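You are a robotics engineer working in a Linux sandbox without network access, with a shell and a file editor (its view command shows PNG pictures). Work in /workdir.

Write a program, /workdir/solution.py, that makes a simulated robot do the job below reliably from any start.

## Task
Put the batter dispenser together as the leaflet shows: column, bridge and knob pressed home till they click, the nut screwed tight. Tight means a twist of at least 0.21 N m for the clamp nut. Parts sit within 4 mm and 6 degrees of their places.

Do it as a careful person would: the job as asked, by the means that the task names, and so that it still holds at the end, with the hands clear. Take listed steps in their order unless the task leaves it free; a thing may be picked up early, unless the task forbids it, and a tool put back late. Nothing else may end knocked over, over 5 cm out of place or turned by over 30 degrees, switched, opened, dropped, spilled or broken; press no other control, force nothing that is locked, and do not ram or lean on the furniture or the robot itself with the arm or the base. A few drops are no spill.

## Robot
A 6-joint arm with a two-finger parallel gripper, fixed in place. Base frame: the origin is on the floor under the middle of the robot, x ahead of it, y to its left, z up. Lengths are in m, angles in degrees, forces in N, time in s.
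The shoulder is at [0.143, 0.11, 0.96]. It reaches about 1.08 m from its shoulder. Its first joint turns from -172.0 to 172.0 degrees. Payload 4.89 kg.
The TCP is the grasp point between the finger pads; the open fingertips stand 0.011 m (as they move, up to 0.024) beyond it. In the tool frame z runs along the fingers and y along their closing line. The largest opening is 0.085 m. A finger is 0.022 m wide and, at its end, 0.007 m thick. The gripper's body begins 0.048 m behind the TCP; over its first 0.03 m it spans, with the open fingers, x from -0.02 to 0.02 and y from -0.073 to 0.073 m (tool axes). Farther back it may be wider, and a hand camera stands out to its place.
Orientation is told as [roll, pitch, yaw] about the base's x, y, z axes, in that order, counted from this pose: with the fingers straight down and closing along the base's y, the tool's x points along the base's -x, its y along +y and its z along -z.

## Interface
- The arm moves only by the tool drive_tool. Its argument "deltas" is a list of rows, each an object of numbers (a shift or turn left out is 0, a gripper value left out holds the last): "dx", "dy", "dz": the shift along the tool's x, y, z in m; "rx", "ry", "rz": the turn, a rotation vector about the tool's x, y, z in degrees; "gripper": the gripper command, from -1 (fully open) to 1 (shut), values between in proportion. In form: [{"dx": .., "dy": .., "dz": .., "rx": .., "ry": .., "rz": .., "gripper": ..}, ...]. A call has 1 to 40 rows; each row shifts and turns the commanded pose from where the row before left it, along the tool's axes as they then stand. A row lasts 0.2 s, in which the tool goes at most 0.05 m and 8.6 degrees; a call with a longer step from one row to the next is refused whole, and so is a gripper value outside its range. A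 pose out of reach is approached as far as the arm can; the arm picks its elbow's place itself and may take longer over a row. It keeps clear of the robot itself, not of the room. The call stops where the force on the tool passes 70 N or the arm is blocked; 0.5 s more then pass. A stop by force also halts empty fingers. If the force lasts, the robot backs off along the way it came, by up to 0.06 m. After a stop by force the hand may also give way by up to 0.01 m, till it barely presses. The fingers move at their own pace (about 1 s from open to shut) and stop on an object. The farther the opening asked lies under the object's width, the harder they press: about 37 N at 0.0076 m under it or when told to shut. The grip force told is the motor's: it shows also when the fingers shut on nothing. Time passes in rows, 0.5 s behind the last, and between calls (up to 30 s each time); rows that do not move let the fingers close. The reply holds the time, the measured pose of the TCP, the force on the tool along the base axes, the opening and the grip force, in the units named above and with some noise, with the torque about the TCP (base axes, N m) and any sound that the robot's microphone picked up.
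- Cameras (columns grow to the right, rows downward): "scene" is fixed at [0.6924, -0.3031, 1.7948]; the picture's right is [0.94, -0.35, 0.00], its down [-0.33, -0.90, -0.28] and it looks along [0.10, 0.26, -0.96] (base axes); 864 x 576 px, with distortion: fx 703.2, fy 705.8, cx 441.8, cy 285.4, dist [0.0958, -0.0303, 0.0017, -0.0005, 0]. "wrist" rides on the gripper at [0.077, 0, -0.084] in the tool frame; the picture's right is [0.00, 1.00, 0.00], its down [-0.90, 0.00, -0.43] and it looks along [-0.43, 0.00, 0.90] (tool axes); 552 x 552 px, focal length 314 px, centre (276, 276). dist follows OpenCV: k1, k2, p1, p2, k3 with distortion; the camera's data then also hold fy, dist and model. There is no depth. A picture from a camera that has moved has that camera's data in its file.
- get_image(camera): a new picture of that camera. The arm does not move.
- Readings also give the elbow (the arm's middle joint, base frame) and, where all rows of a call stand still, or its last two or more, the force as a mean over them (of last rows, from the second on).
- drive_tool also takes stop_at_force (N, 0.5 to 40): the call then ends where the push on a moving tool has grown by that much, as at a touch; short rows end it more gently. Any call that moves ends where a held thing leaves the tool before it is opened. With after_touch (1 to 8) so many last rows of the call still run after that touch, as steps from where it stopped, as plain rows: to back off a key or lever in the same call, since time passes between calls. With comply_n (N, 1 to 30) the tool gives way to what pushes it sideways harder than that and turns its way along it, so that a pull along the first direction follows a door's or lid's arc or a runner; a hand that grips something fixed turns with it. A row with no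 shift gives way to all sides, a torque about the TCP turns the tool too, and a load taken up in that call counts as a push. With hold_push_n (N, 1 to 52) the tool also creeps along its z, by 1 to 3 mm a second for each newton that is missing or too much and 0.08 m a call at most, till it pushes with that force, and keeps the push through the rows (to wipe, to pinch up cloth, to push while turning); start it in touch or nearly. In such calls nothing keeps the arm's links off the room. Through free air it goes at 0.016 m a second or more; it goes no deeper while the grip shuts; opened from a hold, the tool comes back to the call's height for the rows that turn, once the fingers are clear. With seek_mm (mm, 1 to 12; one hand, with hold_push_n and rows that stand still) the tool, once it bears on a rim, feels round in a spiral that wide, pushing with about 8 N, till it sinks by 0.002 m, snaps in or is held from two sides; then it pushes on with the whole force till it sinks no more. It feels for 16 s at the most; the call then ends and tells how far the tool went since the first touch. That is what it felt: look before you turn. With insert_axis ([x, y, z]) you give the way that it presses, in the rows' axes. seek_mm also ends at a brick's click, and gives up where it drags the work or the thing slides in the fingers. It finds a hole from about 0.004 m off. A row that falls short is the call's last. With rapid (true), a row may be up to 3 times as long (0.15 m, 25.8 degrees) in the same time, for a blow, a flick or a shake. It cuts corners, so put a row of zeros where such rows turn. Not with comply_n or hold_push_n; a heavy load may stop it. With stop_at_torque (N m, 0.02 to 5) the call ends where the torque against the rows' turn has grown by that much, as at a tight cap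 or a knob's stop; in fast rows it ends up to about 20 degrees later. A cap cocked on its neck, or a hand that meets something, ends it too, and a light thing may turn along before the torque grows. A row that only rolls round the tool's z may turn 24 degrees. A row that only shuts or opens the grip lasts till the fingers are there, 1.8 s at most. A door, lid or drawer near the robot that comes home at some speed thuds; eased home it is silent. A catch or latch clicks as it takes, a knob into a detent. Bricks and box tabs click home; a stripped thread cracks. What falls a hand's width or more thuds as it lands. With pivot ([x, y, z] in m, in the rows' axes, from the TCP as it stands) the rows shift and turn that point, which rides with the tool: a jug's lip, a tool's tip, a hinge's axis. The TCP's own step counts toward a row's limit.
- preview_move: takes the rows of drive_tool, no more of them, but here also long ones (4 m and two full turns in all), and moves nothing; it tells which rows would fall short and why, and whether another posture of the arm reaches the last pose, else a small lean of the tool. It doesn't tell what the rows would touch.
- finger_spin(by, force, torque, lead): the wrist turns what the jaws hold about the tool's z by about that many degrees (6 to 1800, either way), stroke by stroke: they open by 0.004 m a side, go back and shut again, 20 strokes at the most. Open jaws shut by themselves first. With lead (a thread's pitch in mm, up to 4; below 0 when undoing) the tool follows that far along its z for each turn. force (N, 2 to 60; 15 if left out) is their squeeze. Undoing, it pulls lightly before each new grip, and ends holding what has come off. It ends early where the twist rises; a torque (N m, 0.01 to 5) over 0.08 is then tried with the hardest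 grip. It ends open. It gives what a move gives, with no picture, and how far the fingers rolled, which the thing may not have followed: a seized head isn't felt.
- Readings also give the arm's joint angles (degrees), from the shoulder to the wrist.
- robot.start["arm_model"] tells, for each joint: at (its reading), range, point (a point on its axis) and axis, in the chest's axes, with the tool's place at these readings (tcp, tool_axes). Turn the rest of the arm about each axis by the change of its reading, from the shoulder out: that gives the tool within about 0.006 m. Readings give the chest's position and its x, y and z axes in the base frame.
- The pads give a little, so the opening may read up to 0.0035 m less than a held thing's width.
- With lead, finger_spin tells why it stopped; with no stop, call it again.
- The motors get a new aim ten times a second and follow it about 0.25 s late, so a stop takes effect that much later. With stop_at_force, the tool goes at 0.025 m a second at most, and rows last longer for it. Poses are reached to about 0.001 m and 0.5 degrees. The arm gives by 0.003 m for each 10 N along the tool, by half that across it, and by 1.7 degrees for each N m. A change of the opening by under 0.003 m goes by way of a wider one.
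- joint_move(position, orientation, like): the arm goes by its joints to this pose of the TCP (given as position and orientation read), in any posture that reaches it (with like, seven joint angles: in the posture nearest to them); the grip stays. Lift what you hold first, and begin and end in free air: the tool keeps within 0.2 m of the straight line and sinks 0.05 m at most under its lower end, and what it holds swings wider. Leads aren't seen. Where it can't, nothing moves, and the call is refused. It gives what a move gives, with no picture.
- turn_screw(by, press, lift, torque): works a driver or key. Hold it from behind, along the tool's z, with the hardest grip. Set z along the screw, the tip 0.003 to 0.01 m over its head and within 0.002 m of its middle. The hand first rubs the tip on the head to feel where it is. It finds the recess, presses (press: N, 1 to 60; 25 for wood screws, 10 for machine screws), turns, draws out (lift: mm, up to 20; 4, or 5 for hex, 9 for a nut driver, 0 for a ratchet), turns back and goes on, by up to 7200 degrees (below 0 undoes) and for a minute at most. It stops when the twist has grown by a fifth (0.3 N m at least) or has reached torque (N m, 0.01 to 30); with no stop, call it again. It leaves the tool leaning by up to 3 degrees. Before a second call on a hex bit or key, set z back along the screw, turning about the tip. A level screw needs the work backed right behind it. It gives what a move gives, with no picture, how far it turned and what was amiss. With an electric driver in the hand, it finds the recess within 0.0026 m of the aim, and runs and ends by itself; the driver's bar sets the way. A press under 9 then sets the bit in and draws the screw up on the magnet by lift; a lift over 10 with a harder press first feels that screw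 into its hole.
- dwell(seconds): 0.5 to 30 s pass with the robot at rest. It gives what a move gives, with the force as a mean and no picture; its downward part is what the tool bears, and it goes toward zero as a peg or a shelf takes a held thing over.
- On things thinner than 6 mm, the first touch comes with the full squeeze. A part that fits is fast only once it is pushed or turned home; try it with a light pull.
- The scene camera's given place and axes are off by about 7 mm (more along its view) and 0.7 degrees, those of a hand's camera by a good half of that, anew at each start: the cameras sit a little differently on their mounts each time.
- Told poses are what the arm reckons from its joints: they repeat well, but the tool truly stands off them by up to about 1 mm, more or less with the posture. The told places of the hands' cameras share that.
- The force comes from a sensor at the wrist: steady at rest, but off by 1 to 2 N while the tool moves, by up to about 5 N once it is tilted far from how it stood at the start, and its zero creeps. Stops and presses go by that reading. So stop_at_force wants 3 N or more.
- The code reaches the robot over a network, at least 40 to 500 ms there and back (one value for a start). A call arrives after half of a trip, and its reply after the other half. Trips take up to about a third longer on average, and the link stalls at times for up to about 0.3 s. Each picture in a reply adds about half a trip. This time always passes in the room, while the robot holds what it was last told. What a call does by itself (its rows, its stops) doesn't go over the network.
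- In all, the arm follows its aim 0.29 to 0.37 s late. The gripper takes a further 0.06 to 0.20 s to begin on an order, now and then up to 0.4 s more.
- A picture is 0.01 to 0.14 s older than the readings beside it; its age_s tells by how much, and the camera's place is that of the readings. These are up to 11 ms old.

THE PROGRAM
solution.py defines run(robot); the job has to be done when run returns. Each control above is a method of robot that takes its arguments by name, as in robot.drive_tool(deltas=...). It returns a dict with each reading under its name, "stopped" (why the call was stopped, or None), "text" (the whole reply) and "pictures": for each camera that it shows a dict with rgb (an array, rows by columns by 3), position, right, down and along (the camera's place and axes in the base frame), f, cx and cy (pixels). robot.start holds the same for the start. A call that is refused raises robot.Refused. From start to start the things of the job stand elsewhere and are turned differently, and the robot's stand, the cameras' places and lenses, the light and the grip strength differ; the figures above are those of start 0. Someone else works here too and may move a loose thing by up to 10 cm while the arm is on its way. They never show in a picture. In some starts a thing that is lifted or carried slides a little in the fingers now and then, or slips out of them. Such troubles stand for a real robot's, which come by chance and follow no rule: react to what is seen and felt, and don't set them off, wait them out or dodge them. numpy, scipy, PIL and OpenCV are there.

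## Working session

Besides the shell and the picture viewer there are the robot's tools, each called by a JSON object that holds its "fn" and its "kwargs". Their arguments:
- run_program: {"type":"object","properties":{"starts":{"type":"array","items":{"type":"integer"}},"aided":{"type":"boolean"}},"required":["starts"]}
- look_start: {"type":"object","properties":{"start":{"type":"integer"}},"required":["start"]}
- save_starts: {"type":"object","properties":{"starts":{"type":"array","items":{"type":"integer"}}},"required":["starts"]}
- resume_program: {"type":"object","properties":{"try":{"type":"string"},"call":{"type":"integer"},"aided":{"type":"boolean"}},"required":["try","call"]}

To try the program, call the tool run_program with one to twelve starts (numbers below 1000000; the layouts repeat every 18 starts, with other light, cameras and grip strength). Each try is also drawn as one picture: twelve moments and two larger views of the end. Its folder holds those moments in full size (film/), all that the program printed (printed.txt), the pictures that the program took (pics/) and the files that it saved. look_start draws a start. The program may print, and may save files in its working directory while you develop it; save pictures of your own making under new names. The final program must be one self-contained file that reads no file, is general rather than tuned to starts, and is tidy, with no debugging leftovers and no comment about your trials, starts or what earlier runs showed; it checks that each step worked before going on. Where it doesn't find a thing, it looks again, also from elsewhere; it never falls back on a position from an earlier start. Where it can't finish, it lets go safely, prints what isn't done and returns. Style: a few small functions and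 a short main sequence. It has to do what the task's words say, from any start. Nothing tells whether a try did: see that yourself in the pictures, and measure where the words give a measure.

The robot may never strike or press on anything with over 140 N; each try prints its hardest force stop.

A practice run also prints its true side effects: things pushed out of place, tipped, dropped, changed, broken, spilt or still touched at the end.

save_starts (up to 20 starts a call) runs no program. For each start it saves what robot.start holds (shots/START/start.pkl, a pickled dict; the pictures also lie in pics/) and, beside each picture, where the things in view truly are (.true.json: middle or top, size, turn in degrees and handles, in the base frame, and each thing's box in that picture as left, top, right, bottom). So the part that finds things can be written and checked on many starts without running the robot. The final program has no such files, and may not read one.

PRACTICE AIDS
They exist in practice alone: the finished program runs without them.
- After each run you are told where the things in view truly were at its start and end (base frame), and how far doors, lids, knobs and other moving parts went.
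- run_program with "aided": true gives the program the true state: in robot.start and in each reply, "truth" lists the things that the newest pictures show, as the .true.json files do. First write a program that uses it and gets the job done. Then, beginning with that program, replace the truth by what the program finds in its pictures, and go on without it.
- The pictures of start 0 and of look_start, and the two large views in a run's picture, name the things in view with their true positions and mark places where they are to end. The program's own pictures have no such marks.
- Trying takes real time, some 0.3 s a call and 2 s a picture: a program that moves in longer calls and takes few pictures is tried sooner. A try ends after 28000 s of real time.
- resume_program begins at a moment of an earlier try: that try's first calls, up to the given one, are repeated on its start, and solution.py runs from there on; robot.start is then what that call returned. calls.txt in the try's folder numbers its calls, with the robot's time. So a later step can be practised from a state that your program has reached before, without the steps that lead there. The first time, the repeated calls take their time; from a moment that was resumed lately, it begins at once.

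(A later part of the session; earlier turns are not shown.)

{"fn": "run_program", "kwargs": {"starts": [0,2,3,4,5,6,8,9,10,11,12,13], "aided": true}}

```text
start 0: the program ran to its end; ended at 1349 s after 463 calls; force stops 0; side effects: none; picture: runs/020_start0/film.png
truly, at the start (base frame, m): drip pan middle [0.682, -0.011, 0.757], turned -45.0 degrees; drip grate middle [0.76, -0.088, 0.761], turned -45.0 degrees; ring arm middle [0.552, -0.036, 0.772], turned 143.0 degrees; batter hopper middle [0.85, -0.187, 0.801], turned -45.0 degrees; plunger rod middle [0.622, 0.05, 0.822], turned -45.0 degrees; return spring middle [0.722, -0.285, 0.758], turned -42.0 degrees; stand column middle [0.581, 0.091, 0.833], turned -45.0 degrees; clamp nut middle [0.984, -0.278, 0.748], turned 8.0 degrees; guide bridge middle [0.68, -0.127, 0.759], turned -45.0 degrees; plunger knob middle [0.928, -0.354, 0.755], turned -45.0 degrees; draining board middle [0.704, -0.088, 0.755], turned -45.0 degrees
truly, at the end (base frame, m): drip pan middle [0.849, 0.013, 0.763], turned 135.0 degrees; drip grate middle [0.849, 0.012, 0.771], turned -45.0 degrees; ring arm middle [0.82, 0.043, 0.888], turned -45.0 degrees; batter hopper middle [0.863, 0.002, 0.919], turned -39.0 degrees; plunger rod middle [0.849, 0.013, 0.942], turned -43.0 degrees; return spring middle [0.849, 0.012, 0.951], turned -17.0 degrees; stand column middle [0.783, 0.081, 0.831], turned -45.0 degrees; clamp nut middle [0.783, 0.081, 0.908], turned -1.0 degrees; guide bridge middle [0.849, 0.014, 0.975], turned -44.0 degrees; plunger knob middle [0.849, 0.013, 1.015], turned -34.0 degrees
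[832 #291 p60] SCREWED 19 grip 37.1 torques [(30, 44)]
The nut took 0.30 N m.
END pan 1.0/0/0 grate 1.7/0/0 column 0.0/0/0 arm 0.6/0/0 nut 0.0/0/0 hopper 1.5/6/0 rod 1.0/0/0 spring 1.7/0/0 bridge 1.1/1/0 knob 1.0/0/0
clicks 3 cpu 950 clock 1349.0

start 2: the program ran to its end; ended at 222 s after 64 calls; force stops 0; side effects: none; picture: runs/020_start2/film.png
truly, at the start (base frame, m): drip pan middle [0.753, -0.011, 0.757], turned -45.0 degrees; drip grate middle [0.831, -0.088, 0.761], turned -45.0 degrees; ring arm middle [0.589, 0.004, 0.77], turned 150.0 degrees; batter hopper middle [0.92, -0.187, 0.801], turned -45.0 degrees; plunger rod middle [0.692, 0.05, 0.822], turned -45.0 degrees; return spring middle [0.691, -0.162, 0.758], turned 107.0 degrees; stand column middle [0.651, 0.091, 0.833], turned -45.0 degrees; clamp nut middle [0.752, -0.217, 0.748], turned -45.0 degrees; guide bridge middle [0.75, -0.127, 0.759], turned -45.0 degrees; plunger knob middle [0.817, -0.293, 0.755], turned 157.0 degrees; draining board middle [0.774, -0.088, 0.755], turned -45.0 degrees; dispenser base middle [0.898, 0.035, 0.761], turned -45.0 degrees
truly, at the end (base frame, m): drip pan middle [0.919, 0.014, 0.763], turned 135.0 degrees; drip grate middle [0.831, -0.088, 0.761], turned -45.0 degrees; ring arm middle [0.589, 0.004, 0.77], turned 150.0 degrees; batter hopper middle [0.92, -0.187, 0.801], turned -45.0 degrees; plunger rod middle [0.692, 0.05, 0.822], turned -45.0 degrees; return spring middle [0.691, -0.162, 0.758], turned 107.0 degrees; stand column middle [0.651, 0.091, 0.833], turned -45.0 degrees; clamp nut middle [0.752, -0.217, 0.748], turned -45.0 degrees; guide bridge middle [0.75, -0.127, 0.759], turned -45.0 degrees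; plunger knob middle [0.817, -0.293, 0.755], turned 157.0 degrees; dispenser base middle [0.898, 0.035, 0.761], turned -45.0 degrees; draining board middle [0.774, -0.088, 0.755], turned -45.0 degrees; leaflet middle [1.282, 0.143, 0.873], turned -48.0 degrees
Not done: there is no way to grip the pan. Still loose: pan, grate, column, arm, nut, hopper, rod, spring, bridge, knob.
END pan 201.0/-0/0 grate 159.2/-0/0 column 2.0/-0/0 arm 162.2/-165/0 nut 361.5/0/0 hopper 298.4/-0/0 rod 125.6/0/0 spring 269.3/0/0 bridge 265.0/-0/0 knob 421.6/0/0
clicks 0 cpu 58 clock 221.2

start 3: the program ran to its end; ended at 1336 s after 496 calls; force stops 0; side effects: none; picture: runs/020_start3/film.png
truly, at the start (base frame, m): drip pan middle [0.788, -0.046, 0.757], turned -45.0 degrees; drip grate middle [0.866, -0.124, 0.761], turned -45.0 degrees; ring arm middle [0.64, -0.044, 0.77], turned -19.0 degrees; batter hopper middle [0.956, -0.222, 0.801], turned -45.0 degrees; plunger rod middle [0.728, 0.015, 0.822], turned -45.0 degrees; return spring middle [1.001, -0.374, 0.758], turned 110.0 degrees; stand column middle [0.687, 0.056, 0.833], turned -45.0 degrees; clamp nut middle [0.95, -0.416, 0.748], turned 32.0 degrees; guide bridge middle [0.786, -0.162, 0.759], turned -45.0 degrees; plunger knob middle [0.693, -0.171, 0.755], turned 98.0 degrees; folded yellow t-shirt middle [0.696, 0.315, 0.771], turned -44.0 degrees; folded yellow t-shirt middle [0.7, 0.325, 0.75], turned -46.0 degrees; draining board middle [0.81, -0.124, 0.755], turned -45.0 degrees; drip needle middle [0.462, 0.429, 0.792], turned 135.0 degrees
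truly, at the end (base frame, m): drip pan middle [0.954, -0.02, 0.763], turned 135.0 degrees; drip grate middle [0.954, -0.02, 0.771], turned -44.0 degrees; ring arm middle [0.924, 0.009, 0.888], turned -45.0 degrees; batter hopper middle [0.966, -0.032, 0.919], turned -45.0 degrees; plunger rod middle [0.953, -0.019, 0.942], turned 177.0 degrees; return spring middle [0.953, -0.018, 0.951], turned 154.0 degrees; stand column middle [0.886, 0.047, 0.831], turned -45.0 degrees; clamp nut middle [0.886, 0.047, 0.908], turned 58.0 degrees; guide bridge middle [0.953, -0.019, 0.975], turned 136.0 degrees; plunger knob middle [0.953, -0.019, 1.015], turned 4.0 degrees; dispenser base middle [0.932, 0.001, 0.761], turned -45.0 degrees; draining board middle [0.81, -0.124, 0.755], turned -45.0 degrees
[148 #44 p16] SLID pan 0.17 0.18 0.31 [-3.4 -0.4  8.5 -0.0 -6.6  0.1] err [ 3.6 -4.2 -8.6] tilt 7/0
[745 #278 p58] SCREWED 18 grip 40.1 torques [(28, 101)]
The nut took 0.28 N m.
[1130 #413 p92] SLID bridge 0.07 0.28 0.44 [-0.2 -0.6 -6.5 -0.1  7.1  0.1] err [0.6 0.5 5.5] tilt 7/0
[1134 #415 p93] SLID bridge 0.34 0.45 0.56 [-1.7 -0.8  3.9 -0.1 -9.3 -0.0] err [0.6 1.5 2.2] tilt 10/8
[1224 #449 p103] SLID knob 0.22 0.32 0.39 [  1.4  -0.8  -0.9  -0.1 -20.9   0.0] err [-0.3  1.2  1.1] tilt 21/0
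[1252 #463 p107] SLID knob 0.1 0.54 0.61 [ 3.1 -0.0 -6.9  0.1  1.5 -0.1] err [-1.1  1.8  3.7] tilt 2/1
END pan 0.8/-0/0 grate 0.8/1/0 column 0.0/-0/0 arm 0.2/-0/0 nut 0.0/0/0 hopper 1.0/-0/0 rod 1.1/0/0 spring 2.1/0/0 bridge 1.2/1/0 knob 1.1/0/0
clicks 3 cpu 75 clock 1335.8

start 4: the program ran to its end; ended at 1370 s after 508 calls; force stops 0; side effects: none; picture: runs/020_start4/film.png
truly, at the start (base frame, m): drip pan middle [0.788, 0.166, 0.757], turned -45.0 degrees; drip grate middle [0.866, 0.088, 0.761], turned -45.0 degrees; ring arm middle [0.621, 0.211, 0.766], turned -51.0 degrees; batter hopper middle [0.956, -0.01, 0.801], turned -45.0 degrees; plunger rod middle [0.728, 0.227, 0.822], turned -45.0 degrees; return spring middle [0.762, -0.02, 0.758], turned 99.0 degrees; stand column middle [0.687, 0.268, 0.833], turned -45.0 degrees; clamp nut middle [0.718, 0.015, 0.748], turned 26.0 degrees; guide bridge middle [0.786, 0.05, 0.759], turned -45.0 degrees; plunger knob middle [0.888, -0.165, 0.755], turned -164.0 degrees; draining board middle [0.81, 0.088, 0.755], turned -45.0 degrees
truly, at the end (base frame, m): drip pan middle [0.955, 0.192, 0.763], turned 135.0 degrees; drip grate middle [0.954, 0.192, 0.771], turned 135.0 degrees; ring arm middle [0.926, 0.221, 0.888], turned -45.0 degrees; batter hopper middle [0.968, 0.18, 0.919], turned -45.0 degrees; plunger rod middle [0.949, 0.185, 0.943], turned 173.0 degrees; return spring middle [0.97, 0.207, 0.913], turned -54.0 degrees; stand column middle [0.888, 0.258, 0.831], turned -45.0 degrees; clamp nut middle [0.888, 0.258, 0.908], turned -64.0 degrees; guide bridge middle [0.786, 0.05, 0.759], turned -45.0 degrees; plunger knob middle [0.888, -0.165, 0.755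], turned -164.0 degrees; dispenser base middle [0.934, 0.212, 0.761], turned -45.0 degrees
[734 #290 p59] SCREWED 19 grip 22.9 torques [(29, -18)]
The nut took 0.29 N m.
[999 #387 p84] SLID spring 0.49 0.47 0.62 [ -9.0   0.3  14.6  -0.1 -13.8   0.0] err [ -1.4  -1.4 -18.5] tilt 14/0
[1004 #389 p85] SLID spring 0.42 0.51 0.6 [-4.1  0.0 11.8  0.0 -4.4 -0.1] err [  1.5   2.6 -29.9] tilt 4/14
[1036 #403 p89] SLID spring 0.27 0.35 0.57 [-21.9   0.0  21.0   0.1   0.8   0.1] err [  0.2   2.9 -59.9] tilt 1/10
Trying again: the spring doesn't go onto its seat.
[1036 #403 p89] TROUBLE the spring doesn't go onto its seat
[1047 #406 p90] SLID spring 0.18 0.53 0.6 [-3.9 -0.2  5.1  0.1 -2.7  0.1] err [  0.6   0.2 -66.1] tilt 3/10
[1248 #474 p112] SLID spring 0.35 0.37 0.54 [ -5.0   0.1   2.6   0.1 -22.6  -0.0] err [-5.7 -5.0 -4.2] tilt 22/179
Not done: there is no way to grip the spring. Still loose: spring, bridge, knob.
END pan 1.2/-0/0 grate 1.7/-0/0 column 0.0/-0/0 arm 0.8/-0/0 nut 0.0/0/0 hopper 2.0/-0/0 rod 8.6/0/9 spring 43.9/0/153 bridge 308.1/-0/0 knob 445.8/0/0
clicks 1 cpu 141 clock 1369.2

start 5: the program ran to its end; ended at 288 s after 93 calls; force stops 0; side effects: none; picture: runs/020_start5/film.png
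truly, at the start (base frame, m): drip pan middle [0.612, 0.06, 0.757], turned -45.0 degrees; drip grate middle [0.689, -0.018, 0.761], turned -45.0 degrees; ring arm middle [0.573, 0.21, 0.752], turned -40.0 degrees; batter hopper middle [0.779, -0.116, 0.801], turned -45.0 degrees; plunger rod middle [0.551, 0.121, 0.822], turned -45.0 degrees; return spring middle [0.69, -0.251, 0.758], turned -55.0 degrees; stand column middle [0.51, 0.162, 0.833], turned -45.0 degrees; clamp nut middle [0.706, -0.164, 0.756], turned 135.0 degrees; guide bridge middle [0.609, -0.056, 0.759], turned -45.0 degrees; plunger knob middle [0.51, -0.065, 0.755], turned -138.0 degrees; draining board middle [0.633, -0.018, 0.755], turned -45.0 degrees
truly, at the end (base frame, m): drip pan middle [0.777, 0.085, 0.763], turned 135.0 degrees; drip grate middle [0.777, 0.084, 0.771], turned -45.0 degrees; ring arm middle [0.573, 0.21, 0.752], turned -40.0 degrees; batter hopper middle [0.779, -0.116, 0.801], turned -45.0 degrees; plunger rod middle [0.551, 0.121, 0.822], turned -45.0 degrees; return spring middle [0.69, -0.251, 0.758], turned -55.0 degrees; stand column middle [0.51, 0.162, 0.833], turned -45.0 degrees; clamp nut middle [0.706, -0.164, 0.756], turned 135.0 degrees; guide bridge middle [0.609, -0.056, 0.759], turned -45.0 degrees; plunger knob middle [0.51, -0.065, 0.755], turned -138.0 degrees; dispenser base middle [0.757, 0.106, 0.761], turned -45.0 degrees; draining board middle [0.633, -0.018, 0.755], turned -45.0 degrees; leaflet middle [1.109, 0.218, 0.873], turned -38.0 degrees
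Not done: there is no way to grip the grate. Still loose: grate, column, arm, nut, hopper, rod, spring, bridge, knob.
END pan 199.8/-0/0 grate 199.9/-0/0 column 2.0/-0/0 arm 162.7/5/0 nut 409.6/0/0 hopper 298.4/-0/0 rod 125.6/0/0 spring 411.9/0/0 bridge 265.1/-0/0 knob 312.7/0/0
clicks 0 cpu 88 clock 288.0

start 6: the program ran to its end; ended at 241 s after 62 calls; force stops 0; side effects: none; picture: runs/020_start6/film.png
truly, at the start (base frame, m): drip pan middle [0.647, 0.095, 0.757], turned -45.0 degrees; drip grate middle [0.725, 0.018, 0.761], turned -45.0 degrees; ring arm middle [0.496, 0.112, 0.773], turned -39.0 degrees; batter hopper middle [0.814, -0.08, 0.801], turned -45.0 degrees; plunger rod middle [0.586, 0.156, 0.822], turned -45.0 degrees; return spring middle [0.937, -0.186, 0.758], turned -137.0 degrees; stand column middle [0.545, 0.197, 0.833], turned -45.0 degrees; clamp nut middle [0.741, -0.129, 0.756], turned 135.0 degrees; guide bridge middle [0.644, -0.021, 0.759], turned -45.0 degrees; plunger knob middle [0.91, -0.287, 0.755], turned -124.0 degrees; folded yellow t-shirt middle [0.555, 0.456, 0.771], turned -44.0 degrees; folded yellow t-shirt middle [0.559, 0.466, 0.75], turned -46.0 degrees; drip needle middle [0.32, 0.571, 0.792], turned 135.0 degrees; coffee flask middle [0.419, 0.6, 0.776], turned -45.0 degrees; grounds cup middle [0.48, 0.661, 0.774], turned -45.0 degrees; cork funnel middle [0.35, 0.654, 0.748], turned 135.0 degrees
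truly, at the end (base frame, m): drip pan middle [0.813, 0.12, 0.763], turned 135.0 degrees; drip grate middle [0.725, 0.018, 0.761], turned -45.0 degrees; ring arm middle [0.496, 0.112, 0.773], turned -39.0 degrees; batter hopper middle [0.814, -0.08, 0.801], turned -45.0 degrees; plunger rod middle [0.586, 0.156, 0.822], turned -45.0 degrees; return spring middle [0.937, -0.186, 0.758], turned -137.0 degrees; stand column middle [0.545, 0.197, 0.833], turned -45.0 degrees; clamp nut middle [0.741, -0.129, 0.756], turned 135.0 degrees; guide bridge middle [0.644, -0.021, 0.759], turned -45.0 degrees; plunger knob middle [0.91, -0.287, 0.755], turned -124.0 degrees; dispenser base middle [0.792, 0.141, 0.761], turned -45.0 degrees; draining board middle [0.668, 0.018, 0.755], turned -45.0 degrees; leaflet middle [1.173, 0.246, 0.873], turned -50.0 degrees
Not done: there is no way to grip the pan. Still loose: pan, grate, column, arm, nut, hopper, rod, spring, bridge, knob.
END pan 201.1/0/0 grate 159.2/0/0 column 2.0/0/0 arm 151.6/6/14 nut 409.6/0/0 hopper 297.7/0/0 rod 125.6/0/0 spring 492.4/0/0 bridge 264.9/0/0 knob 574.5/0/0
clicks 0 cpu 72 clock 240.2

start 8: the program ran to its end; ended at 1117 s after 466 calls; force stops 0; side effects: none; picture: runs/020_start8/film.png
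truly, at the start (base frame, m): drip pan middle [0.612, 0.06, 0.757], turned -45.0 degrees; drip grate middle [0.689, -0.018, 0.761], turned -45.0 degrees; ring arm middle [0.459, 0.039, 0.765], turned 129.0 degrees; batter hopper middle [0.779, -0.116, 0.801], turned -45.0 degrees; plunger rod middle [0.551, 0.121, 0.822], turned -45.0 degrees; return spring middle [0.563, -0.112, 0.758], turned -108.0 degrees; stand column middle [0.51, 0.162, 0.833], turned -45.0 degrees; clamp nut middle [0.668, -0.223, 0.748], turned -151.0 degrees; guide bridge middle [0.609, -0.056, 0.759], turned -45.0 degrees; plunger knob middle [0.758, -0.289, 0.755], turned -72.0 degrees; draining board middle [0.633, -0.018, 0.755], turned -45.0 degrees
truly, at the end (base frame, m): drip pan middle [0.778, 0.086, 0.763], turned 135.0 degrees; drip grate middle [0.778, 0.086, 0.771], turned -46.0 degrees; ring arm middle [0.749, 0.115, 0.888], turned -45.0 degrees; batter hopper middle [0.79, 0.074, 0.919], turned -45.0 degrees; plunger rod middle [0.777, 0.086, 0.942], turned -56.0 degrees; return spring middle [0.777, 0.087, 0.951], turned 101.0 degrees; stand column middle [0.711, 0.152, 0.831], turned -45.0 degrees; clamp nut middle [0.711, 0.152, 0.908], turned -128.0 degrees; guide bridge middle [0.777, 0.086, 0.975], turned -47.0 degrees; plunger knob middle [0.777, 0.086, 1.015], turned -35.0 degrees
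[692 #289 p58] SCREWED 19 grip 22.5 torques [(29, -83)]
The nut took 0.29 N m.
[945 #392 p87] SLID spring 0.4 0.43 0.5 [ 0.0 -0.3  4.7 -0.0 32.4 -0.1] err [  7.3 -11.3 -19.0] tilt 32/16
END pan 2.1/1/0 grate 2.1/-0/0 column 0.0/1/0 arm 1.4/1/0 nut 0.0/0/0 hopper 2.9/1/0 rod 2.0/0/0 spring 3.0/0/0 bridge 2.1/-1/0 knob 2.0/0/0
clicks 3 cpu 73 clock 1117.3

start 9: the program ran to its end; ended at 439 s after 156 calls; force stops 0; side effects: none; picture: runs/020_start9/film.png
truly, at the start (base frame, m): drip pan middle [0.647, 0.095, 0.757], turned -45.0 degrees; drip grate middle [0.725, 0.018, 0.761], turned -45.0 degrees; ring arm middle [0.423, 0.167, 0.757], turned 95.0 degrees; batter hopper middle [0.814, -0.08, 0.801], turned -45.0 degrees; plunger rod middle [0.586, 0.156, 0.822], turned -45.0 degrees; return spring middle [0.603, -0.085, 0.758], turned 35.0 degrees; stand column middle [0.545, 0.197, 0.833], turned -45.0 degrees; clamp nut middle [0.896, -0.28, 0.748], turned -160.0 degrees; guide bridge middle [0.644, -0.021, 0.759], turned -45.0 degrees; plunger knob middle [0.665, -0.145, 0.755], turned -154.0 degrees; draining board middle [0.668, 0.018, 0.755], turned -45.0 degrees; dispenser base middle [0.792, 0.141, 0.761], turned -45.0 degrees
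truly, at the end (base frame, m): drip pan middle [0.813, 0.12, 0.763], turned 136.0 degrees; drip grate middle [0.813, 0.12, 0.771], turned -45.0 degrees; ring arm middle [0.784, 0.149, 0.895], turned -45.0 degrees; batter hopper middle [0.814, -0.08, 0.801], turned -45.0 degrees; plunger rod middle [0.586, 0.156, 0.822], turned -45.0 degrees; return spring middle [0.603, -0.085, 0.758], turned 35.0 degrees; stand column middle [0.746, 0.187, 0.831], turned -45.0 degrees; clamp nut middle [0.896, -0.28, 0.748], turned -160.0 degrees; guide bridge middle [0.644, -0.021, 0.759], turned -45.0 degrees; plunger knob middle [0.665, -0.145, 0.755], turned -154.0 degrees; dispenser base middle [0.792, 0.141, 0.761], turned -45.0 degrees; draining board middle [0.668, 0.018, 0.755], turned -45.0 degrees
[403 #145 p46] SLID arm 0.16 0.23 0.39 [ 2.2 -0.5 -1.2  0.0 -7.6  0.2] err [ 1.5 -0.9  4.6] tilt 8/12
Trying again: the arm doesn't go onto its seat.
[425 #151 p47] TROUBLE the arm doesn't go onto its seat
Not done: there is no place to set the arm down. Still loose: arm, nut, hopper, rod, spring, bridge, knob.
END pan 0.7/1/0 grate 0.7/-0/0 column 0.0/-0/0 arm 7.0/-0/10 nut 515.9/0/0 hopper 222.3/-0/0 rod 259.8/0/0 spring 351.8/0/0 bridge 308.5/-0/0 knob 400.1/0/0
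clicks 1 cpu 50 clock 438.2

start 10: the program ran to its end; ended at 1306 s after 472 calls; force stops 0; side effects: none; picture: runs/020_start10/film.png
truly, at the start (base frame, m): drip pan middle [0.859, 0.025, 0.757], turned -45.0 degrees; drip grate middle [0.937, -0.053, 0.761], turned -45.0 degrees; ring arm middle [0.837, 0.174, 0.752], turned 120.0 degrees; batter hopper middle [1.027, -0.151, 0.801], turned -45.0 degrees; plunger rod middle [0.798, 0.086, 0.822], turned -45.0 degrees; return spring middle [0.685, -0.025, 0.758], turned 13.0 degrees; stand column middle [0.757, 0.127, 0.833], turned -45.0 degrees; clamp nut middle [0.878, -0.205, 0.748], turned 144.0 degrees; guide bridge middle [0.856, -0.091, 0.759], turned -45.0 degrees; plunger knob middle [0.921, -0.261, 0.755], turned -85.0 degrees; drip needle middle [0.532, 0.5, 0.792], turned 135.0 degrees; drip needle middle [0.493, 0.54, 0.792], turned 135.0 degrees; coffee flask middle [0.631, 0.529, 0.776], turned -45.0 degrees; cork funnel middle [0.562, 0.583, 0.748], turned 135.0 degrees
truly, at the end (base frame, m): drip pan middle [1.024, 0.052, 0.766], turned 135.0 degrees; drip grate middle [1.025, 0.052, 0.774], turned -45.0 degrees; ring arm middle [0.995, 0.08, 0.888], turned -45.0 degrees; batter hopper middle [1.037, 0.038, 0.919], turned -44.0 degrees; plunger rod middle [1.024, 0.05, 0.942], turned -39.0 degrees; return spring middle [1.025, 0.05, 0.951], turned 19.0 degrees; stand column middle [0.957, 0.117, 0.831], turned -135.0 degrees; clamp nut middle [0.957, 0.117, 0.908], turned 114.0 degrees; guide bridge middle [1.024, 0.05, 0.975], turned -45.0 degrees; plunger knob middle [1.024, 0.05, 1.015], turned -56.0 degrees
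[150 #43 p16] SLID pan 0.26 0.28 0.39 [-6.2 -0.0 10.2 -0.0 14.4 -0.3] err [  1.8  -0.4 -13.9] tilt 14/0
[864 #310 p64] SCREWED 18 grip 21.0 torques [(30, 159)]
The nut took 0.30 N m.
Not done: the column wasn't heard to click.
END pan 3.7/-0/4 grate 3.7/-0/4 column 0.0/-0/0 arm 0.8/-0/0 nut 0.0/0/0 hopper 0.9/1/0 rod 0.3/0/0 spring 0.7/0/0 bridge 0.6/-0/0 knob 0.3/0/0
clicks 4 cpu 86 clock 1305.2

start 11: the program ran to its end; ended at 786 s after 237 calls; force stops 0; side effects: none; picture: runs/020_start11/film.png
truly, at the start (base frame, m): drip pan middle [0.788, 0.166, 0.757], turned -45.0 degrees; drip grate middle [0.866, 0.088, 0.761], turned -45.0 degrees; ring arm middle [0.593, 0.219, 0.763], turned 140.0 degrees; batter hopper middle [0.956, -0.01, 0.801], turned -45.0 degrees; plunger rod middle [0.728, 0.227, 0.822], turned -45.0 degrees; return spring middle [0.861, -0.14, 0.758], turned -63.0 degrees; stand column middle [0.687, 0.268, 0.833], turned -45.0 degrees; clamp nut middle [0.882, -0.058, 0.756], turned 135.0 degrees; guide bridge middle [0.786, 0.05, 0.759], turned -45.0 degrees; plunger knob middle [1.039, -0.226, 0.755], turned -91.0 degrees; folded yellow t-shirt middle [0.696, 0.527, 0.771], turned -44.0 degrees; folded yellow t-shirt middle [0.7, 0.537, 0.75], turned -46.0 degrees
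truly, at the end (base frame, m): drip pan middle [0.954, 0.191, 0.763], turned 135.0 degrees; drip grate middle [0.954, 0.191, 0.771], turned 135.0 degrees; ring arm middle [0.925, 0.219, 0.896], turned -45.0 degrees; batter hopper middle [0.956, -0.01, 0.801], turned -45.0 degrees; plunger rod middle [0.728, 0.227, 0.822], turned -45.0 degrees; return spring middle [0.861, -0.14, 0.758], turned -63.0 degrees; stand column middle [0.887, 0.258, 0.831], turned -46.0 degrees; clamp nut middle [0.882, -0.058, 0.756], turned 135.0 degrees; guide bridge middle [0.786, 0.05, 0.759], turned -45.0 degrees; plunger knob middle [1.039, -0.226, 0.755], turned -91.0 degrees; dispenser base middle [0.933, 0.212, 0.761], turned -45.0 degrees; draining board middle [0.81, 0.088, 0.755], turned -45.0 degrees
Trying again: the pan slipped out of the fingers.
[140 #37 p14] TROUBLE the pan slipped out of the fingers
[455 #135 p45] SLID grate 0.31 0.36 0.47 [ 0.3 -0.2  0.2 -0.2 10.8  0.0] err [ 2.6 -1.7 -0.2] tilt 11/0
Trying again: the grate doesn't go onto its seat.
[455 #135 p45] TROUBLE the grate doesn't go onto its seat
Trying again: the grate slipped out of the fingers.
[464 #136 p45] TROUBLE the grate slipped out of the fingers
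[771 #232 p75] SLID arm 0.16 0.29 0.39 [ 0.2  0.1 -7.5 -0.1 -0.6  0.0] err [0.1 0.3 7.6] tilt 1/1
Trying again: the arm doesn't go onto its seat.
[771 #232 p75] TROUBLE the arm doesn't go onto its seat
Not done: there is no place to set the arm down. Still loose: arm, nut, hopper, rod, spring, bridge, knob.
END pan 0.3/0/0 grate 0.3/0/0 column 0.0/-1/0 arm 8.1/0/11 nut 350.7/0/0 hopper 222.4/0/0 rod 258.5/0/0 spring 394.0/0/0 bridge 307.4/0/0 knob 498.5/0/0
clicks 1 cpu 178 clock 785.4

start 12: the program ran to its end; ended at 2059 s after 717 calls; force stops 0; side effects: none; picture: runs/020_start12/film.png
truly, at the start (base frame, m): drip pan middle [0.753, 0.06, 0.757], turned -45.0 degrees; drip grate middle [0.831, -0.018, 0.761], turned -45.0 degrees; ring arm middle [0.629, 0.065, 0.77], turned -45.0 degrees; batter hopper middle [0.92, -0.116, 0.801], turned -45.0 degrees; plunger rod middle [0.692, 0.121, 0.822], turned -45.0 degrees; return spring middle [0.932, -0.291, 0.758], turned 108.0 degrees; stand column middle [0.651, 0.162, 0.833], turned -45.0 degrees; clamp nut middle [0.993, -0.317, 0.748], turned -50.0 degrees; guide bridge middle [0.75, -0.056, 0.759], turned -45.0 degrees; plunger knob middle [0.805, -0.217, 0.755], turned 36.0 degrees
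truly, at the end (base frame, m): drip pan middle [0.919, 0.085, 0.763], turned 134.0 degrees; drip grate middle [0.92, 0.084, 0.771], turned -45.0 degrees; ring arm middle [0.891, 0.112, 0.887], turned -45.0 degrees; batter hopper middle [0.933, 0.068, 0.917], turned -43.0 degrees; plunger rod middle [0.92, 0.079, 0.94], turned -178.0 degrees; return spring middle [0.923, 0.102, 0.911], turned 33.0 degrees; stand column middle [0.853, 0.151, 0.831], turned -45.0 degrees; clamp nut middle [0.854, 0.149, 0.908], turned -50.0 degrees; guide bridge middle [0.75, -0.056, 0.759], turned -45.0 degrees; plunger knob middle [0.805, -0.217, 0.755], turned 36.0 degrees; draining board middle [0.774, -0.018, 0.755], turned -45.0 degrees; folded yellow t-shirt middle [0.661, 0.421, 0.771], turned -44.0 degrees; dispenser base middle [0.898, 0.106, 0.761], turned -45.0 degrees; folded yellow t-shirt middle [0.665, 0.431, 0.75], turned -46.0 degrees
[246 #84 p28] SLID grate 0.39 0.6 0.83 [-4.4  0.2 -6.1  0.1 43.7  0.2] err [-2.8  1.6  8.0] tilt 44/3
Trying again: the grate doesn't go onto its seat.
[246 #84 p28] TROUBLE the grate doesn't go onto its seat
[279 #92 p31] SLID grate 0.46 0.72 0.79 [22.4 -0.0 21.8  0.1 14.7 -0.1] err [ -7.2  -1.2 -27.2] tilt 15/41
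[861 #339 p74] SCREWED 19 grip 30.0 torques [(29, -4)]
The nut took 0.29 N m.
[1083 #429 p99] SLID spring 0.55 0.56 0.67 [ -1.6  -0.0   5.0   0.1 -38.2   0.1] err [ 4.2 -0.5 -4.7] tilt 38/0
Trying again: there is no place to look from.
[1303 #494 p123] TROUBLE there is no place to look from
Trying again: the spring isn't where it was seen.
[1596 #583 p160] TROUBLE the spring isn't where it was seen
Trying again: the spring isn't where it was seen.
[1796 #643 p186] TROUBLE the spring isn't where it was seen
Trying again: the spring isn't where it was seen.
[1945 #689 p205] TROUBLE the spring isn't where it was seen
Not done: there is no way to grip the spring. Still loose: spring, bridge, knob.
END pan 1.7/-1/0 grate 0.3/-0/0 column 0.0/-0/1 arm 1.6/-0/1 nut 2.2/0/1 hopper 4.0/2/1 rod 5.3/0/2 spring 44.0/0/25 bridge 308.2/-0/0 knob 414.0/0/0
clicks 0 cpu 365 clock 2058.5

start 13: the program ran to its end; ended at 1287 s after 455 calls; force stops 0; side effects: none; picture: runs/020_start13/film.png
truly, at the start (base frame, m): drip pan middle [0.788, 0.025, 0.757], turned -45.0 degrees; drip grate middle [0.866, -0.053, 0.761], turned -45.0 degrees; ring arm middle [0.551, 0.09, 0.757], turned 138.0 degrees; batter hopper middle [0.956, -0.151, 0.801], turned -45.0 degrees; plunger rod middle [0.728, 0.086, 0.822], turned -45.0 degrees; return spring middle [0.846, -0.158, 0.766], turned -45.0 degrees; stand column middle [0.687, 0.127, 0.833], turned -45.0 degrees; clamp nut middle [0.795, -0.199, 0.748], turned 108.0 degrees; guide bridge middle [0.786, -0.091, 0.759], turned -45.0 degrees; plunger knob middle [0.925, -0.242, 0.763], turned 135.0 degrees; draining board middle [0.81, -0.053, 0.755], turned -45.0 degrees; dispenser base middle [0.933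, 0.071, 0.761], turned -45.0 degrees
truly, at the end (base frame, m): drip pan middle [0.955, 0.05, 0.763], turned 135.0 degrees; drip grate middle [0.955, 0.051, 0.771], turned -45.0 degrees; ring arm middle [0.925, 0.079, 0.888], turned -45.0 degrees; batter hopper middle [0.966, 0.037, 0.919], turned -47.0 degrees; plunger rod middle [0.952, 0.053, 0.943], turned 173.0 degrees; return spring middle [0.958, 0.029, 0.912], turned 102.0 degrees; stand column middle [0.888, 0.117, 0.831], turned -45.0 degrees; clamp nut middle [0.888, 0.117, 0.908], turned 112.0 degrees; guide bridge middle [0.786, -0.091, 0.759], turned -45.0 degrees; plunger knob middle [0.925, -0.242, 0.763], turned 135.0 degrees; folded yellow t-shirt middle [0.696, 0.386, 0.771], turned -44.0 degrees; draining board middle [0.81, -0.053, 0.755], turned -45.0 degrees; folded yellow t-shirt middle [0.7, 0.395, 0.75], turned -46.0 degrees; dispenser base middle [0.933, 0.071, 0.761], turned -45.0 degrees
[424 #155 p48] SLID arm 0.17 0.27 0.41 [ 1.8 -1.0 -0.0  0.3 -5.8  0.7] err [ 0.3 -0.4 -3.9] tilt 6/2
[794 #299 p61] SCREWED 19 grip 23.9 torques [(33, 157)]
The nut took 0.33 N m.
[1065 #396 p86] SLID spring 0.47 0.47 0.6 [ -3.2  -0.2   5.7   0.2 -17.5  -0.0] err [-2.8  1.9 -6.2] tilt 18/0
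[1070 #398 p87] SLID spring 0.5 0.48 0.63 [-0.5 -0.2 -6.4  0.0 -5.0  0.0] err [-3.0  5.2 -0.9] tilt 5/18
Trying again: there is no place to look from.
[1116 #412 p90] TROUBLE there is no place to look from
Not done: there is no way to grip the spring. Still loose: spring, bridge, knob.
END pan 0.6/-0/0 grate 1.0/-0/0 column 0.0/-0/0 arm 1.1/-0/0 nut 0.0/0/0 hopper 2.5/-2/0 rod 4.6/0/3 spring 44.5/0/27 bridge 308.4/-0/0 knob 387.1/0/0
clicks 1 cpu 165 clock 1286.2
```

```bash
cd /workdir && for s in 2 5 6; do echo "== $s"; tail -n 16 runs/020_start$s/log.txt | cut -c1-170; done
```

```text
== 2
[99 #23 p10] seen base 0.87 0.87 [ 0.0  0.2 -0.3  0.0  0.0  0.0] 
[113 #28 p12] seen pan 0.63 0.63/0.63 [ 0.5  0.1 -0.3  0.0  0.0  0.0] err [ 0.3 -0.7 -0.8] tilt 0/0
[113 #28 p12] sits pan [-166.2  -24.8   -6.1] 0.04
[126 #32 p13] there pan 0.57 [-0.0 -2.8]
[136 #36 p13] grip pan 56 20.4 [-0.6 -0.4  0.6 -0.1  0.4 -0.4] lean 0.0 
[136 #37 p14] likeness pan 458 err [ 0.6 -0.4 -0.6] tilt 0/0
[146 #40 p15] held pan 0.27 0.33 0.41 [-2.1 -0.2 -1.2 -0.3  0.8  0.0] err [ 0.5 -1.3  0.6] tilt 1/0
[146 #40 p15] there base 0.6 [ 0.0 -0.0]
[153 #43 p15] touch pan [0.2 0.4 1.9] F [-0.1 -0.3  0.7] M [ 6.0 -2.0  1.0] o 56 stop
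[153 #44 p16] held pan 0.39 0.41 0.39 [-0.0 -0.0  0.0  0.0  0.0 -0.0] err [ 0.7 -0.4  0.2] tilt 0/1
[157 #45 p16] push pan [0.1 0.4 1.2] F [-0.4 -0.4  0.7] M [ 4.0 -5.0  1.0] o 56 stop
[175 #52 p18] seen pan 0.78 0.67/0.78 [-0.7 -0.3 -2.8 -0.5  1.5  0.4] err [ 1.0 -1.1 -3.5] tilt 2/0
[175 #52 p18] sits pan [ 0.5 -0.2 -2.8] 1.6
[187 #57 p20] seen base 0.84 0.84 [0.0 0.1 0.1 0.0 0.0 0.0] 
[200 #62 p22] seen pan 0.78 0.78 [ 0.2 -0.1 -0.2 -0.0 -0.7 -0.4] err [ 1.0 -0.9 -3.6] tilt 1/0
[200 #62 p22] sits pan [ 0.3 -0.1 -3.1] 0.98
== 5
[176 #55 p19] seen pan 0.66 0.66/0.57 [-0.1 -0.3 -0.1  0.0  0.0  0.2] err [-1.1  0.3 -1.2] tilt 0/0
[176 #55 p19] sits pan [-1.0  0.1 -0.5] 0.22
[189 #60 p21] seen grate 0.87 0.87/0.86 [-0.3  0.4 -0.6  0.0  0.0 -0.1] err [-0.5  0.4 -0.9] tilt 0/0
[189 #60 p21] sits grate [ -87.3 -102.9  -10.2] 0.11
[196 #63 p22] there grate 0.6 [ 0.0 -0.0]
[205 #67 p22] grip grate 48 40.8 [ 0.3  0.0  0.2 -0.0  0.0 -0.2] lean 0.0 
[205 #68 p23] likeness grate 468 err [-0.5  0.5 -0.8] tilt 0/0
[210 #71 p24] held grate 0.77 0.82 0.82 [ 0.1 -0.2 -0.4  0.0  0.2 -0.1] err [-1.1  0.9 -0.3] tilt 0/0
[210 #71 p24] there pan 0.38 [-0.7 -0.7]
[217 #74 p24] touch grate [0.3 0.1 0.5] F [-1.2 -0.4  1.6] M [  4.0 -15.0   1.0] o 48 stop
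[233 #81 p26] seen grate 0.75 0.58/0.75 [ 1.9  0.1 -2.9  6.8 -2.8  0.7] err [-1.3 -0.6 -3.6] tilt 7/0
[233 #81 p26] sits grate [-0.1 -1.9 -3.0] 7.35
[244 #86 p28] seen pan 0.69 0.69/0.47 [ 2.1 -1.0 -0.3  0.0  0.0 -0.1] err [-1.9  2.4 -1.5] tilt 0/0
[244 #86 p28] sits pan [-1.7  2.3 -0.8] 0.3
[255 #91 p30] seen grate 0.7 0.70 [-4.6  2.6  3.5  2.9  2.0 -0.4] err [-3.3  3.5 -0.1] tilt 10/0
[255 #91 p30] sits grate [-1.3  0.1  0.5] 9.68
== 6
[63 #18 p8] seen nut 0.8 of15  err [-0.6 -0.3 -0.1] tilt 0/0
[63 #18 p8] seen spring 0.61 of14  err [-0.5 -1.2 -0.2] tilt 0/0
[105 #23 p10] seen base 0.88 0.88 [ 0.0  0.2 -0.2  0.0  0.0 -0.0] 
[119 #28 p12] seen pan 0.65 0.65/0.63 [ 0.1  0.0 -0.5  0.0  0.0 -0.3] err [-0.7 -0.1 -0.5] tilt 0/0
[119 #28 p12] sits pan [-166.4  -24.7   -6.1] 0.07
[133 #32 p13] there pan 0.61 [ 0.7 -0.7]
[143 #36 p13] grip pan 56 35.1 [ 0.1  0.6  0.7 -0.4 -0.3 -0.2] lean 0.0 
[143 #37 p14] likeness pan 496 err [-0.2  0.3 -0.3] tilt 0/0
[154 #40 p15] held pan 0.31 0.37 0.34 [ 0.0 -0.7 -0.3 -0.1  0.9 -0.2] err [ 0.5 -0.9 -0.4] tilt 1/0
[154 #40 p15] there base 0.51 [0.0 0.0]
[162 #43 p15] touch pan [ 0.3 -0.1  1.4] F [ 1.8 -0.3  2.5] M [ 1.0 13.0 -4.0] o 56 stop
[180 #50 p17] seen pan 0.74 0.59/0.74 [-0.7 -0.2 -3.4  0.7  0.1  0.0] err [ 0.4 -0.7 -3.8] tilt 1/0
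[180 #50 p17] sits pan [ 0.7 -0.3 -3.4] 0.74
[194 #55 p19] seen base 0.82 0.82 [-0.2 -0.1  0.1  0.0  0.0  0.0] 
[206 #60 p21] seen pan 0.83 0.83 [ 0.6  0.4  0.5 -0.6 -1.6  0.3] err [-0.2 -0.8 -3.3] tilt 2/0
[206 #60 p21] sits pan [ 0.3 -0.5 -3.0] 1.56
```

```bash
cd /workdir
for s in 9 11; do echo "== $s"; tail -n 22 runs/020_start$s/log.txt | cut -c1-170; done
```

```text
== 9
[339 #119 p38] sits column [0.4 0.5 0.0] 2.09
[351 #124 p40] seen column 0.68 0.68/0.69 [ 0.0 -0.0  0.0  0.0  0.0  0.7] err [ 0.6  1.5 -1.4] tilt 0/0
[351 #124 p40] sits column [0.3 0.4 0.1] 1.36
[366 #129 p42] seen arm 0.87 0.87 [ 0.4 -0.3  0.1 -0.7  0.2  0.2] err [ 0.9  0.2 -0.8] tilt 11/11
[366 #129 p42] sits arm [-360.7   16.2 -130.3] 140.01
[372 #132 p43] there arm 0.65 [ 0.0 -0.0]
[381 #136 p43] grip arm 32 40.8 [ 0.1 -0.0  0.3  0.2 -0.1  0.0] lean 10.77 
[381 #137 p44] likeness arm 457 err [-0.2  0.2 -0.8] tilt 11/11
[395 #141 p45] held arm 0.3 0.35 0.36 [-0.1 -0.4 -0.2  0.1  0.3  0.5] err [ 0.2 -0.9  6.7] tilt 1/7
[395 #141 p45] there column 0.0 [  0.3 -17.0]
[395 #141 p45] there base 0.33 [3.5 2.1]
[395 #141 p45] there pan 0.48 [0.7 0.7]
[403 #144 p45] touch arm [ 0.3  0.2 25.8] F [-0.2 -0.3 -2.2] M [ 6.0 -2.0  1.0] o 32 stop
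[403 #145 p46] SLID arm 0.16 0.23 0.39 [ 2.2 -0.5 -1.2  0.0 -7.6  0.2] err [ 1.5 -0.9  4.6] tilt 8/12
[406 #146 p46] push arm [-0.2  1.2 20.0] F [-0.3  0.4  0.3] M [ -8.0 -10.0  -2.0] o 32 stop
[411 #147 p46] STOP stopped in row 5: it sank and bears again, or is held from two sides; the commanded pose is now the 
[411 #147 p46] seek arm [ 0.7 -2.3 14.7] F [-0.3  1.7  0.4] M [-20.0  -3.0  -6.0] o 32 stop
[411 #148 p47] held arm 0.35 0.37 0.37 [-0.0  0.0  0.0 -0.0  0.0  0.0] err [ 1.4 -1.2  5.1] tilt 6/11
[415 #149 p47] push arm [ 0.9 -2.5 14.4] F [-0.4  1.2  0.4] M [-18.0  -6.0  -4.0] o 32 stop
[421 #150 p47] STOP stopped in row 5: it sank and bears again, or is held from two sides; the commanded pose is now the 
[421 #150 p47] seek arm [ 0.5 -2.3 13.7] F [ 1.0  1.3 -1.4] M [-12.0  -4.0  -6.0] o 32 stop
[425 #151 p47] TROUBLE the arm doesn't go onto its seat
== 11
[628 #180 p59] sits grate [ 0.2 -0.7 -0.3] 0.27
[641 #185 p61] seen base 0.78 0.78 [-0.1  0.0  0.1  0.0  0.0 -0.0] 
[656 #190 p63] seen column 0.69 0.69/0.66 [ 0.0  0.4  0.0  0.0  0.0 -4.6] err [-0.2  2.0 -0.2] tilt 0/0
[656 #190 p63] sits column [-200.3    9.4    1.9] 3.43
[664 #193 p64] there column 0.35 [0.0 0.0]
[674 #197 p64] grip column 20 20.7 [-0.1 -0.1 -0.4 -0.2  0.2  0.3] lean 0.0 
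[674 #198 p65] likeness column 362 err [ 0.7  1.0 -0.3] tilt 0/1
[683 #201 p66] held column 0.74 0.76 0.76 [-0.0 -0.0  0.0  0.0  0.0 -0.0] err [ 0.0  2.2 -0.1] tilt 0/1
[683 #201 p66] there base 0.5 [0.0 0.0]
[694 #204 p66] HEARD snap -> 1
[694 #204 p66] touch column [ 0.9 -0.9 -0.3] F [ 1.9 -2.5 -0.7] M [-4.0  6.0  1.0] o 20 stop
[714 #211 p68] seen column 0.68 0.68/0.67 [ 0.3  0.0  0.1  0.0  0.0 -1.6] err [ 0.3  2.4 -0.1] tilt 0/0
[714 #211 p68] sits column [ 0.2 -0.2  0.1] 1.61
[727 #216 p70] seen column 0.66 0.66/0.66 [ 0.1 -0.2  0.1  0.0  0.0  0.7] err [0.2 2.2 0.0] tilt 0/0
[727 #216 p70] sits column [ 0.1 -0.4  0.2] 0.9
[742 #221 p72] seen arm 0.83 0.83 [ 0.1 -0.2 -0.6 -0.0 -0.4 -0.4] err [-0.4  1.7  0.4] tilt 8/9
[742 #221 p72] sits arm [-332.4   -1.6 -124.4] 174.67
[748 #224 p73] there arm 0.6 [0.0 0.0]
[758 #228 p73] grip arm 32 20.7 [ 0.7  0.3  0.3 -0.0  0.1  0.2] lean 8.37 
[758 #229 p74] likeness arm 468 err [-1.1  1.2  0.5] tilt 8/9
[771 #232 p75] SLID arm 0.16 0.29 0.39 [ 0.2  0.1 -7.5 -0.1 -0.6  0.0] err [0.1 0.3 7.6] tilt 1/1
[771 #232 p75] TROUBLE the arm doesn't go onto its seat
```

```bash
cd /workdir && for s in 13 12; do echo "== $s"; grep -n -A14 "grip spring" runs/020_start$s/log.txt | head -n 15 | cut -d- -f2- | cut -c1-150; grep -B8 "grip spring" runs/020_start$s/log.txt | head -8| cut -c1-150; done
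```

```text
== 13
0.3  0.1 -0.2] lean 14.0 
[1052 #392 p85] likeness spring 348 err [-0.3  0.5 -0.4] tilt 0/0
[1065 #396 p86] SLID spring 0.47 0.47 0.6 [ -3.2  -0.2   5.7   0.2 -17.5  -0.0] err [-2.8  1.9 -6.2] tilt 18/0
[1070 #398 p87] SLID spring 0.5 0.48 0.63 [-0.5 -0.2 -6.4  0.0 -5.0  0.0] err [-3.0  5.2 -0.9] tilt 5/18
[1074 #400 p88] held spring 0.58 0.58 0.59 [ 0.0  0.0  0.0 -0.0 -0.0  0.0] err [-2.3  5.2 -1.7] tilt 0/23
[1074 #400 p88] there rod 0.23 [-1.6 -1.6]
[1078 #403 p88] TRUTH MOVED rod [-4.0 11.0  1.0] tilt 10
[1089 #404 p88] touch spring [-0.7 -1.2 -2.2] F [ 0.5 -1.1  1.3] M [10.0  5.0  2.0] o 19 stop
[1089 #405 p88] TRUTH MOVED rod [ 3.0 -7.0  0.0] tilt 3
[1107 #411 p90] seen spring 0.16 0.16/0.10 [ 3.5  0.3  0.0  0.0  0.0 -0.0] err [-6.8 22.5 38.1] tilt 0/27
[1107 #411 p90] seen spring 0.64 of19  err [ 106.9  -12.7 -154.5] tilt 0/27
[1116 #412 p90] TROUBLE there is no place to look from
[1140 #422 p94] seen bridge 0.73 0.73/0.71 [ 0.2  0.1 -0.1  0.0  0.0  0.0] err [0.6 0.2 0.0] tilt 0/0
[1140 #422 p94] seen knob 0.83 0.83 [0.3 0.1 0.0 0.0 0.0 0.0] err [ 0.1  0.8 -0.5] tilt 0/0
[1140 #422 p94] seen spring 0.33 of22  err [-186.1  298.7 -154.5] tilt 0/27
[990 #367 p77] touch rod [-0.1 -0.5 -0.6] F [0.2 0.4 1.3] M [-4.0  3.0  0.0] o 12 stop
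[1009 #374 p79] seen rod 0.6 0.60/0.61 [-0.6  0.6 -0.0  0.0  0.0 -0.0] err [ 0.6  1.1 -0.9] tilt 0/0
[1009 #374 p79] sits rod [ 0.5 -0.7 -0.0] 0.0
[1020 #379 p81] seen rod 0.69 0.69/0.70 [ 0.1  0.1  0.2  0.0  0.0 -4.0] err [ 0.5  1.0 -0.7] tilt 0/0
[1020 #379 p81] sits rod [ 0.4 -0.8  0.1] 0.0
[1034 #384 p83] seen spring 0.66 0.66/0.65 [ 0.7 -0.9 -0.1  0.0  0.0  6.0] err [ 0.9  0.7 -0.5] tilt 0/0
[1034 #384 p83] sits spring [-107.6 -207.3 -184.6] 0.0
[1043 #387 p84] there spring 0.4 [0.0 0.0]
== 12
0.1  0.3  0.2  0.1  0.3] lean 7.0 
[1074 #426 p98] likeness spring 415 err [-0.8  0.1 -0.7] tilt 0/0
[1083 #429 p99] SLID spring 0.55 0.56 0.67 [ -1.6  -0.0   5.0   0.1 -38.2   0.1] err [ 4.2 -0.5 -4.7] tilt 38/0
[1091 #431 p100] held spring 0.43 0.58 0.59 [ 0.1 -0.2  0.4  0.1  0.5  0.1] err [ 0.4 -0.2 -6.4] tilt 1/38
[1091 #431 p100] there rod 0.26 [ 0.6 -4.1]
[1091 #431 p100] there base 0.19 [1.4 1.4]
[1096 #434 p100] touch spring [ 0.0 -0.1 75.9] F [ 0.0 -0.4  1.7] M [-1.0  4.0  5.0] o 19 stop
[1096 #435 p101] held spring 0.59 0.65 0.61 [-0.6 -0.2  0.6  0.1  0.1  0.6] err [-1.0 -0.8 -6.8] tilt 0/38
[1099 #436 p101] push spring [-0.5 -0.4 75.1] F [ 1.0 -0.3  1.6] M [ 0.0 12.0 11.0] o 19 stop
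[1102 #437 p101] STOP stopped in row 5: it sank and bears again, or is held from two sides; the commanded pose is now the 
[1102 #437 p101] seek spring [ 0.8 -1.0 73.5] F [ 0.9 -0.6  2.7] M [ 6.0 10.0 10.0] o 19 stop
[1102 #438 p102] held spring 0.56 0.55 0.63 [0.0 0.0 0.0 0.0 0.0 0.0] err [-0.7 -0.6 -8.4] tilt 0/44
[1104 #439 p102] push spring [ 1.0 -1.5 73.5] F [ 1.1 -0.6  1.9] M [ 7.0 12.0 10.0] o 19 stop
[1122 #440 p102] seek spring [ 2.4 -1.1 73.1] F [ 0.1 -0.7  7.9] M [11.0  5.0  8.0] o 19 
[1127 #443 p103] held spring 0.56 0.57 0.63 [-0.0 -0.0  0.0 -0.0  0.0  0.0] err [-0.6 -1.3 -7.5] tilt 0/44
[1019 #401 p90] touch rod [0.1 0.1 2.4] F [ 0.8 -0.3  1.5] M [-1.0  3.0  3.0] o 12 stop
[1036 #408 p92] seen rod 0.67 0.67/0.70 [0.1 0.1 0.0 0.0 0.0 6.0] err [-0.5 -0.5 -0.9] tilt 0/0
[1036 #408 p92] sits rod [-0.1 -0.1  0.0] 0.0
[1046 #413 p94] seen rod 0.71 0.71/0.72 [ 0.0 -0.0  0.2  0.0  0.0 -0.0] err [-0.6 -0.5 -0.7] tilt 0/0
[1046 #413 p94] sits rod [-0.1 -0.1  0.2] 0.0
[1060 #418 p96] seen spring 0.64 0.64/0.61 [-1.2  1.2 -0.2  0.0  0.0 -6.0] err [-1.6 -0.9 -0.8] tilt 0/0
[1060 #418 p96] sits spring [  16.0 -373.3 -192.9] 0.0
[1067 #421 p97] there spring 0.27 [0.0 0.0]
```

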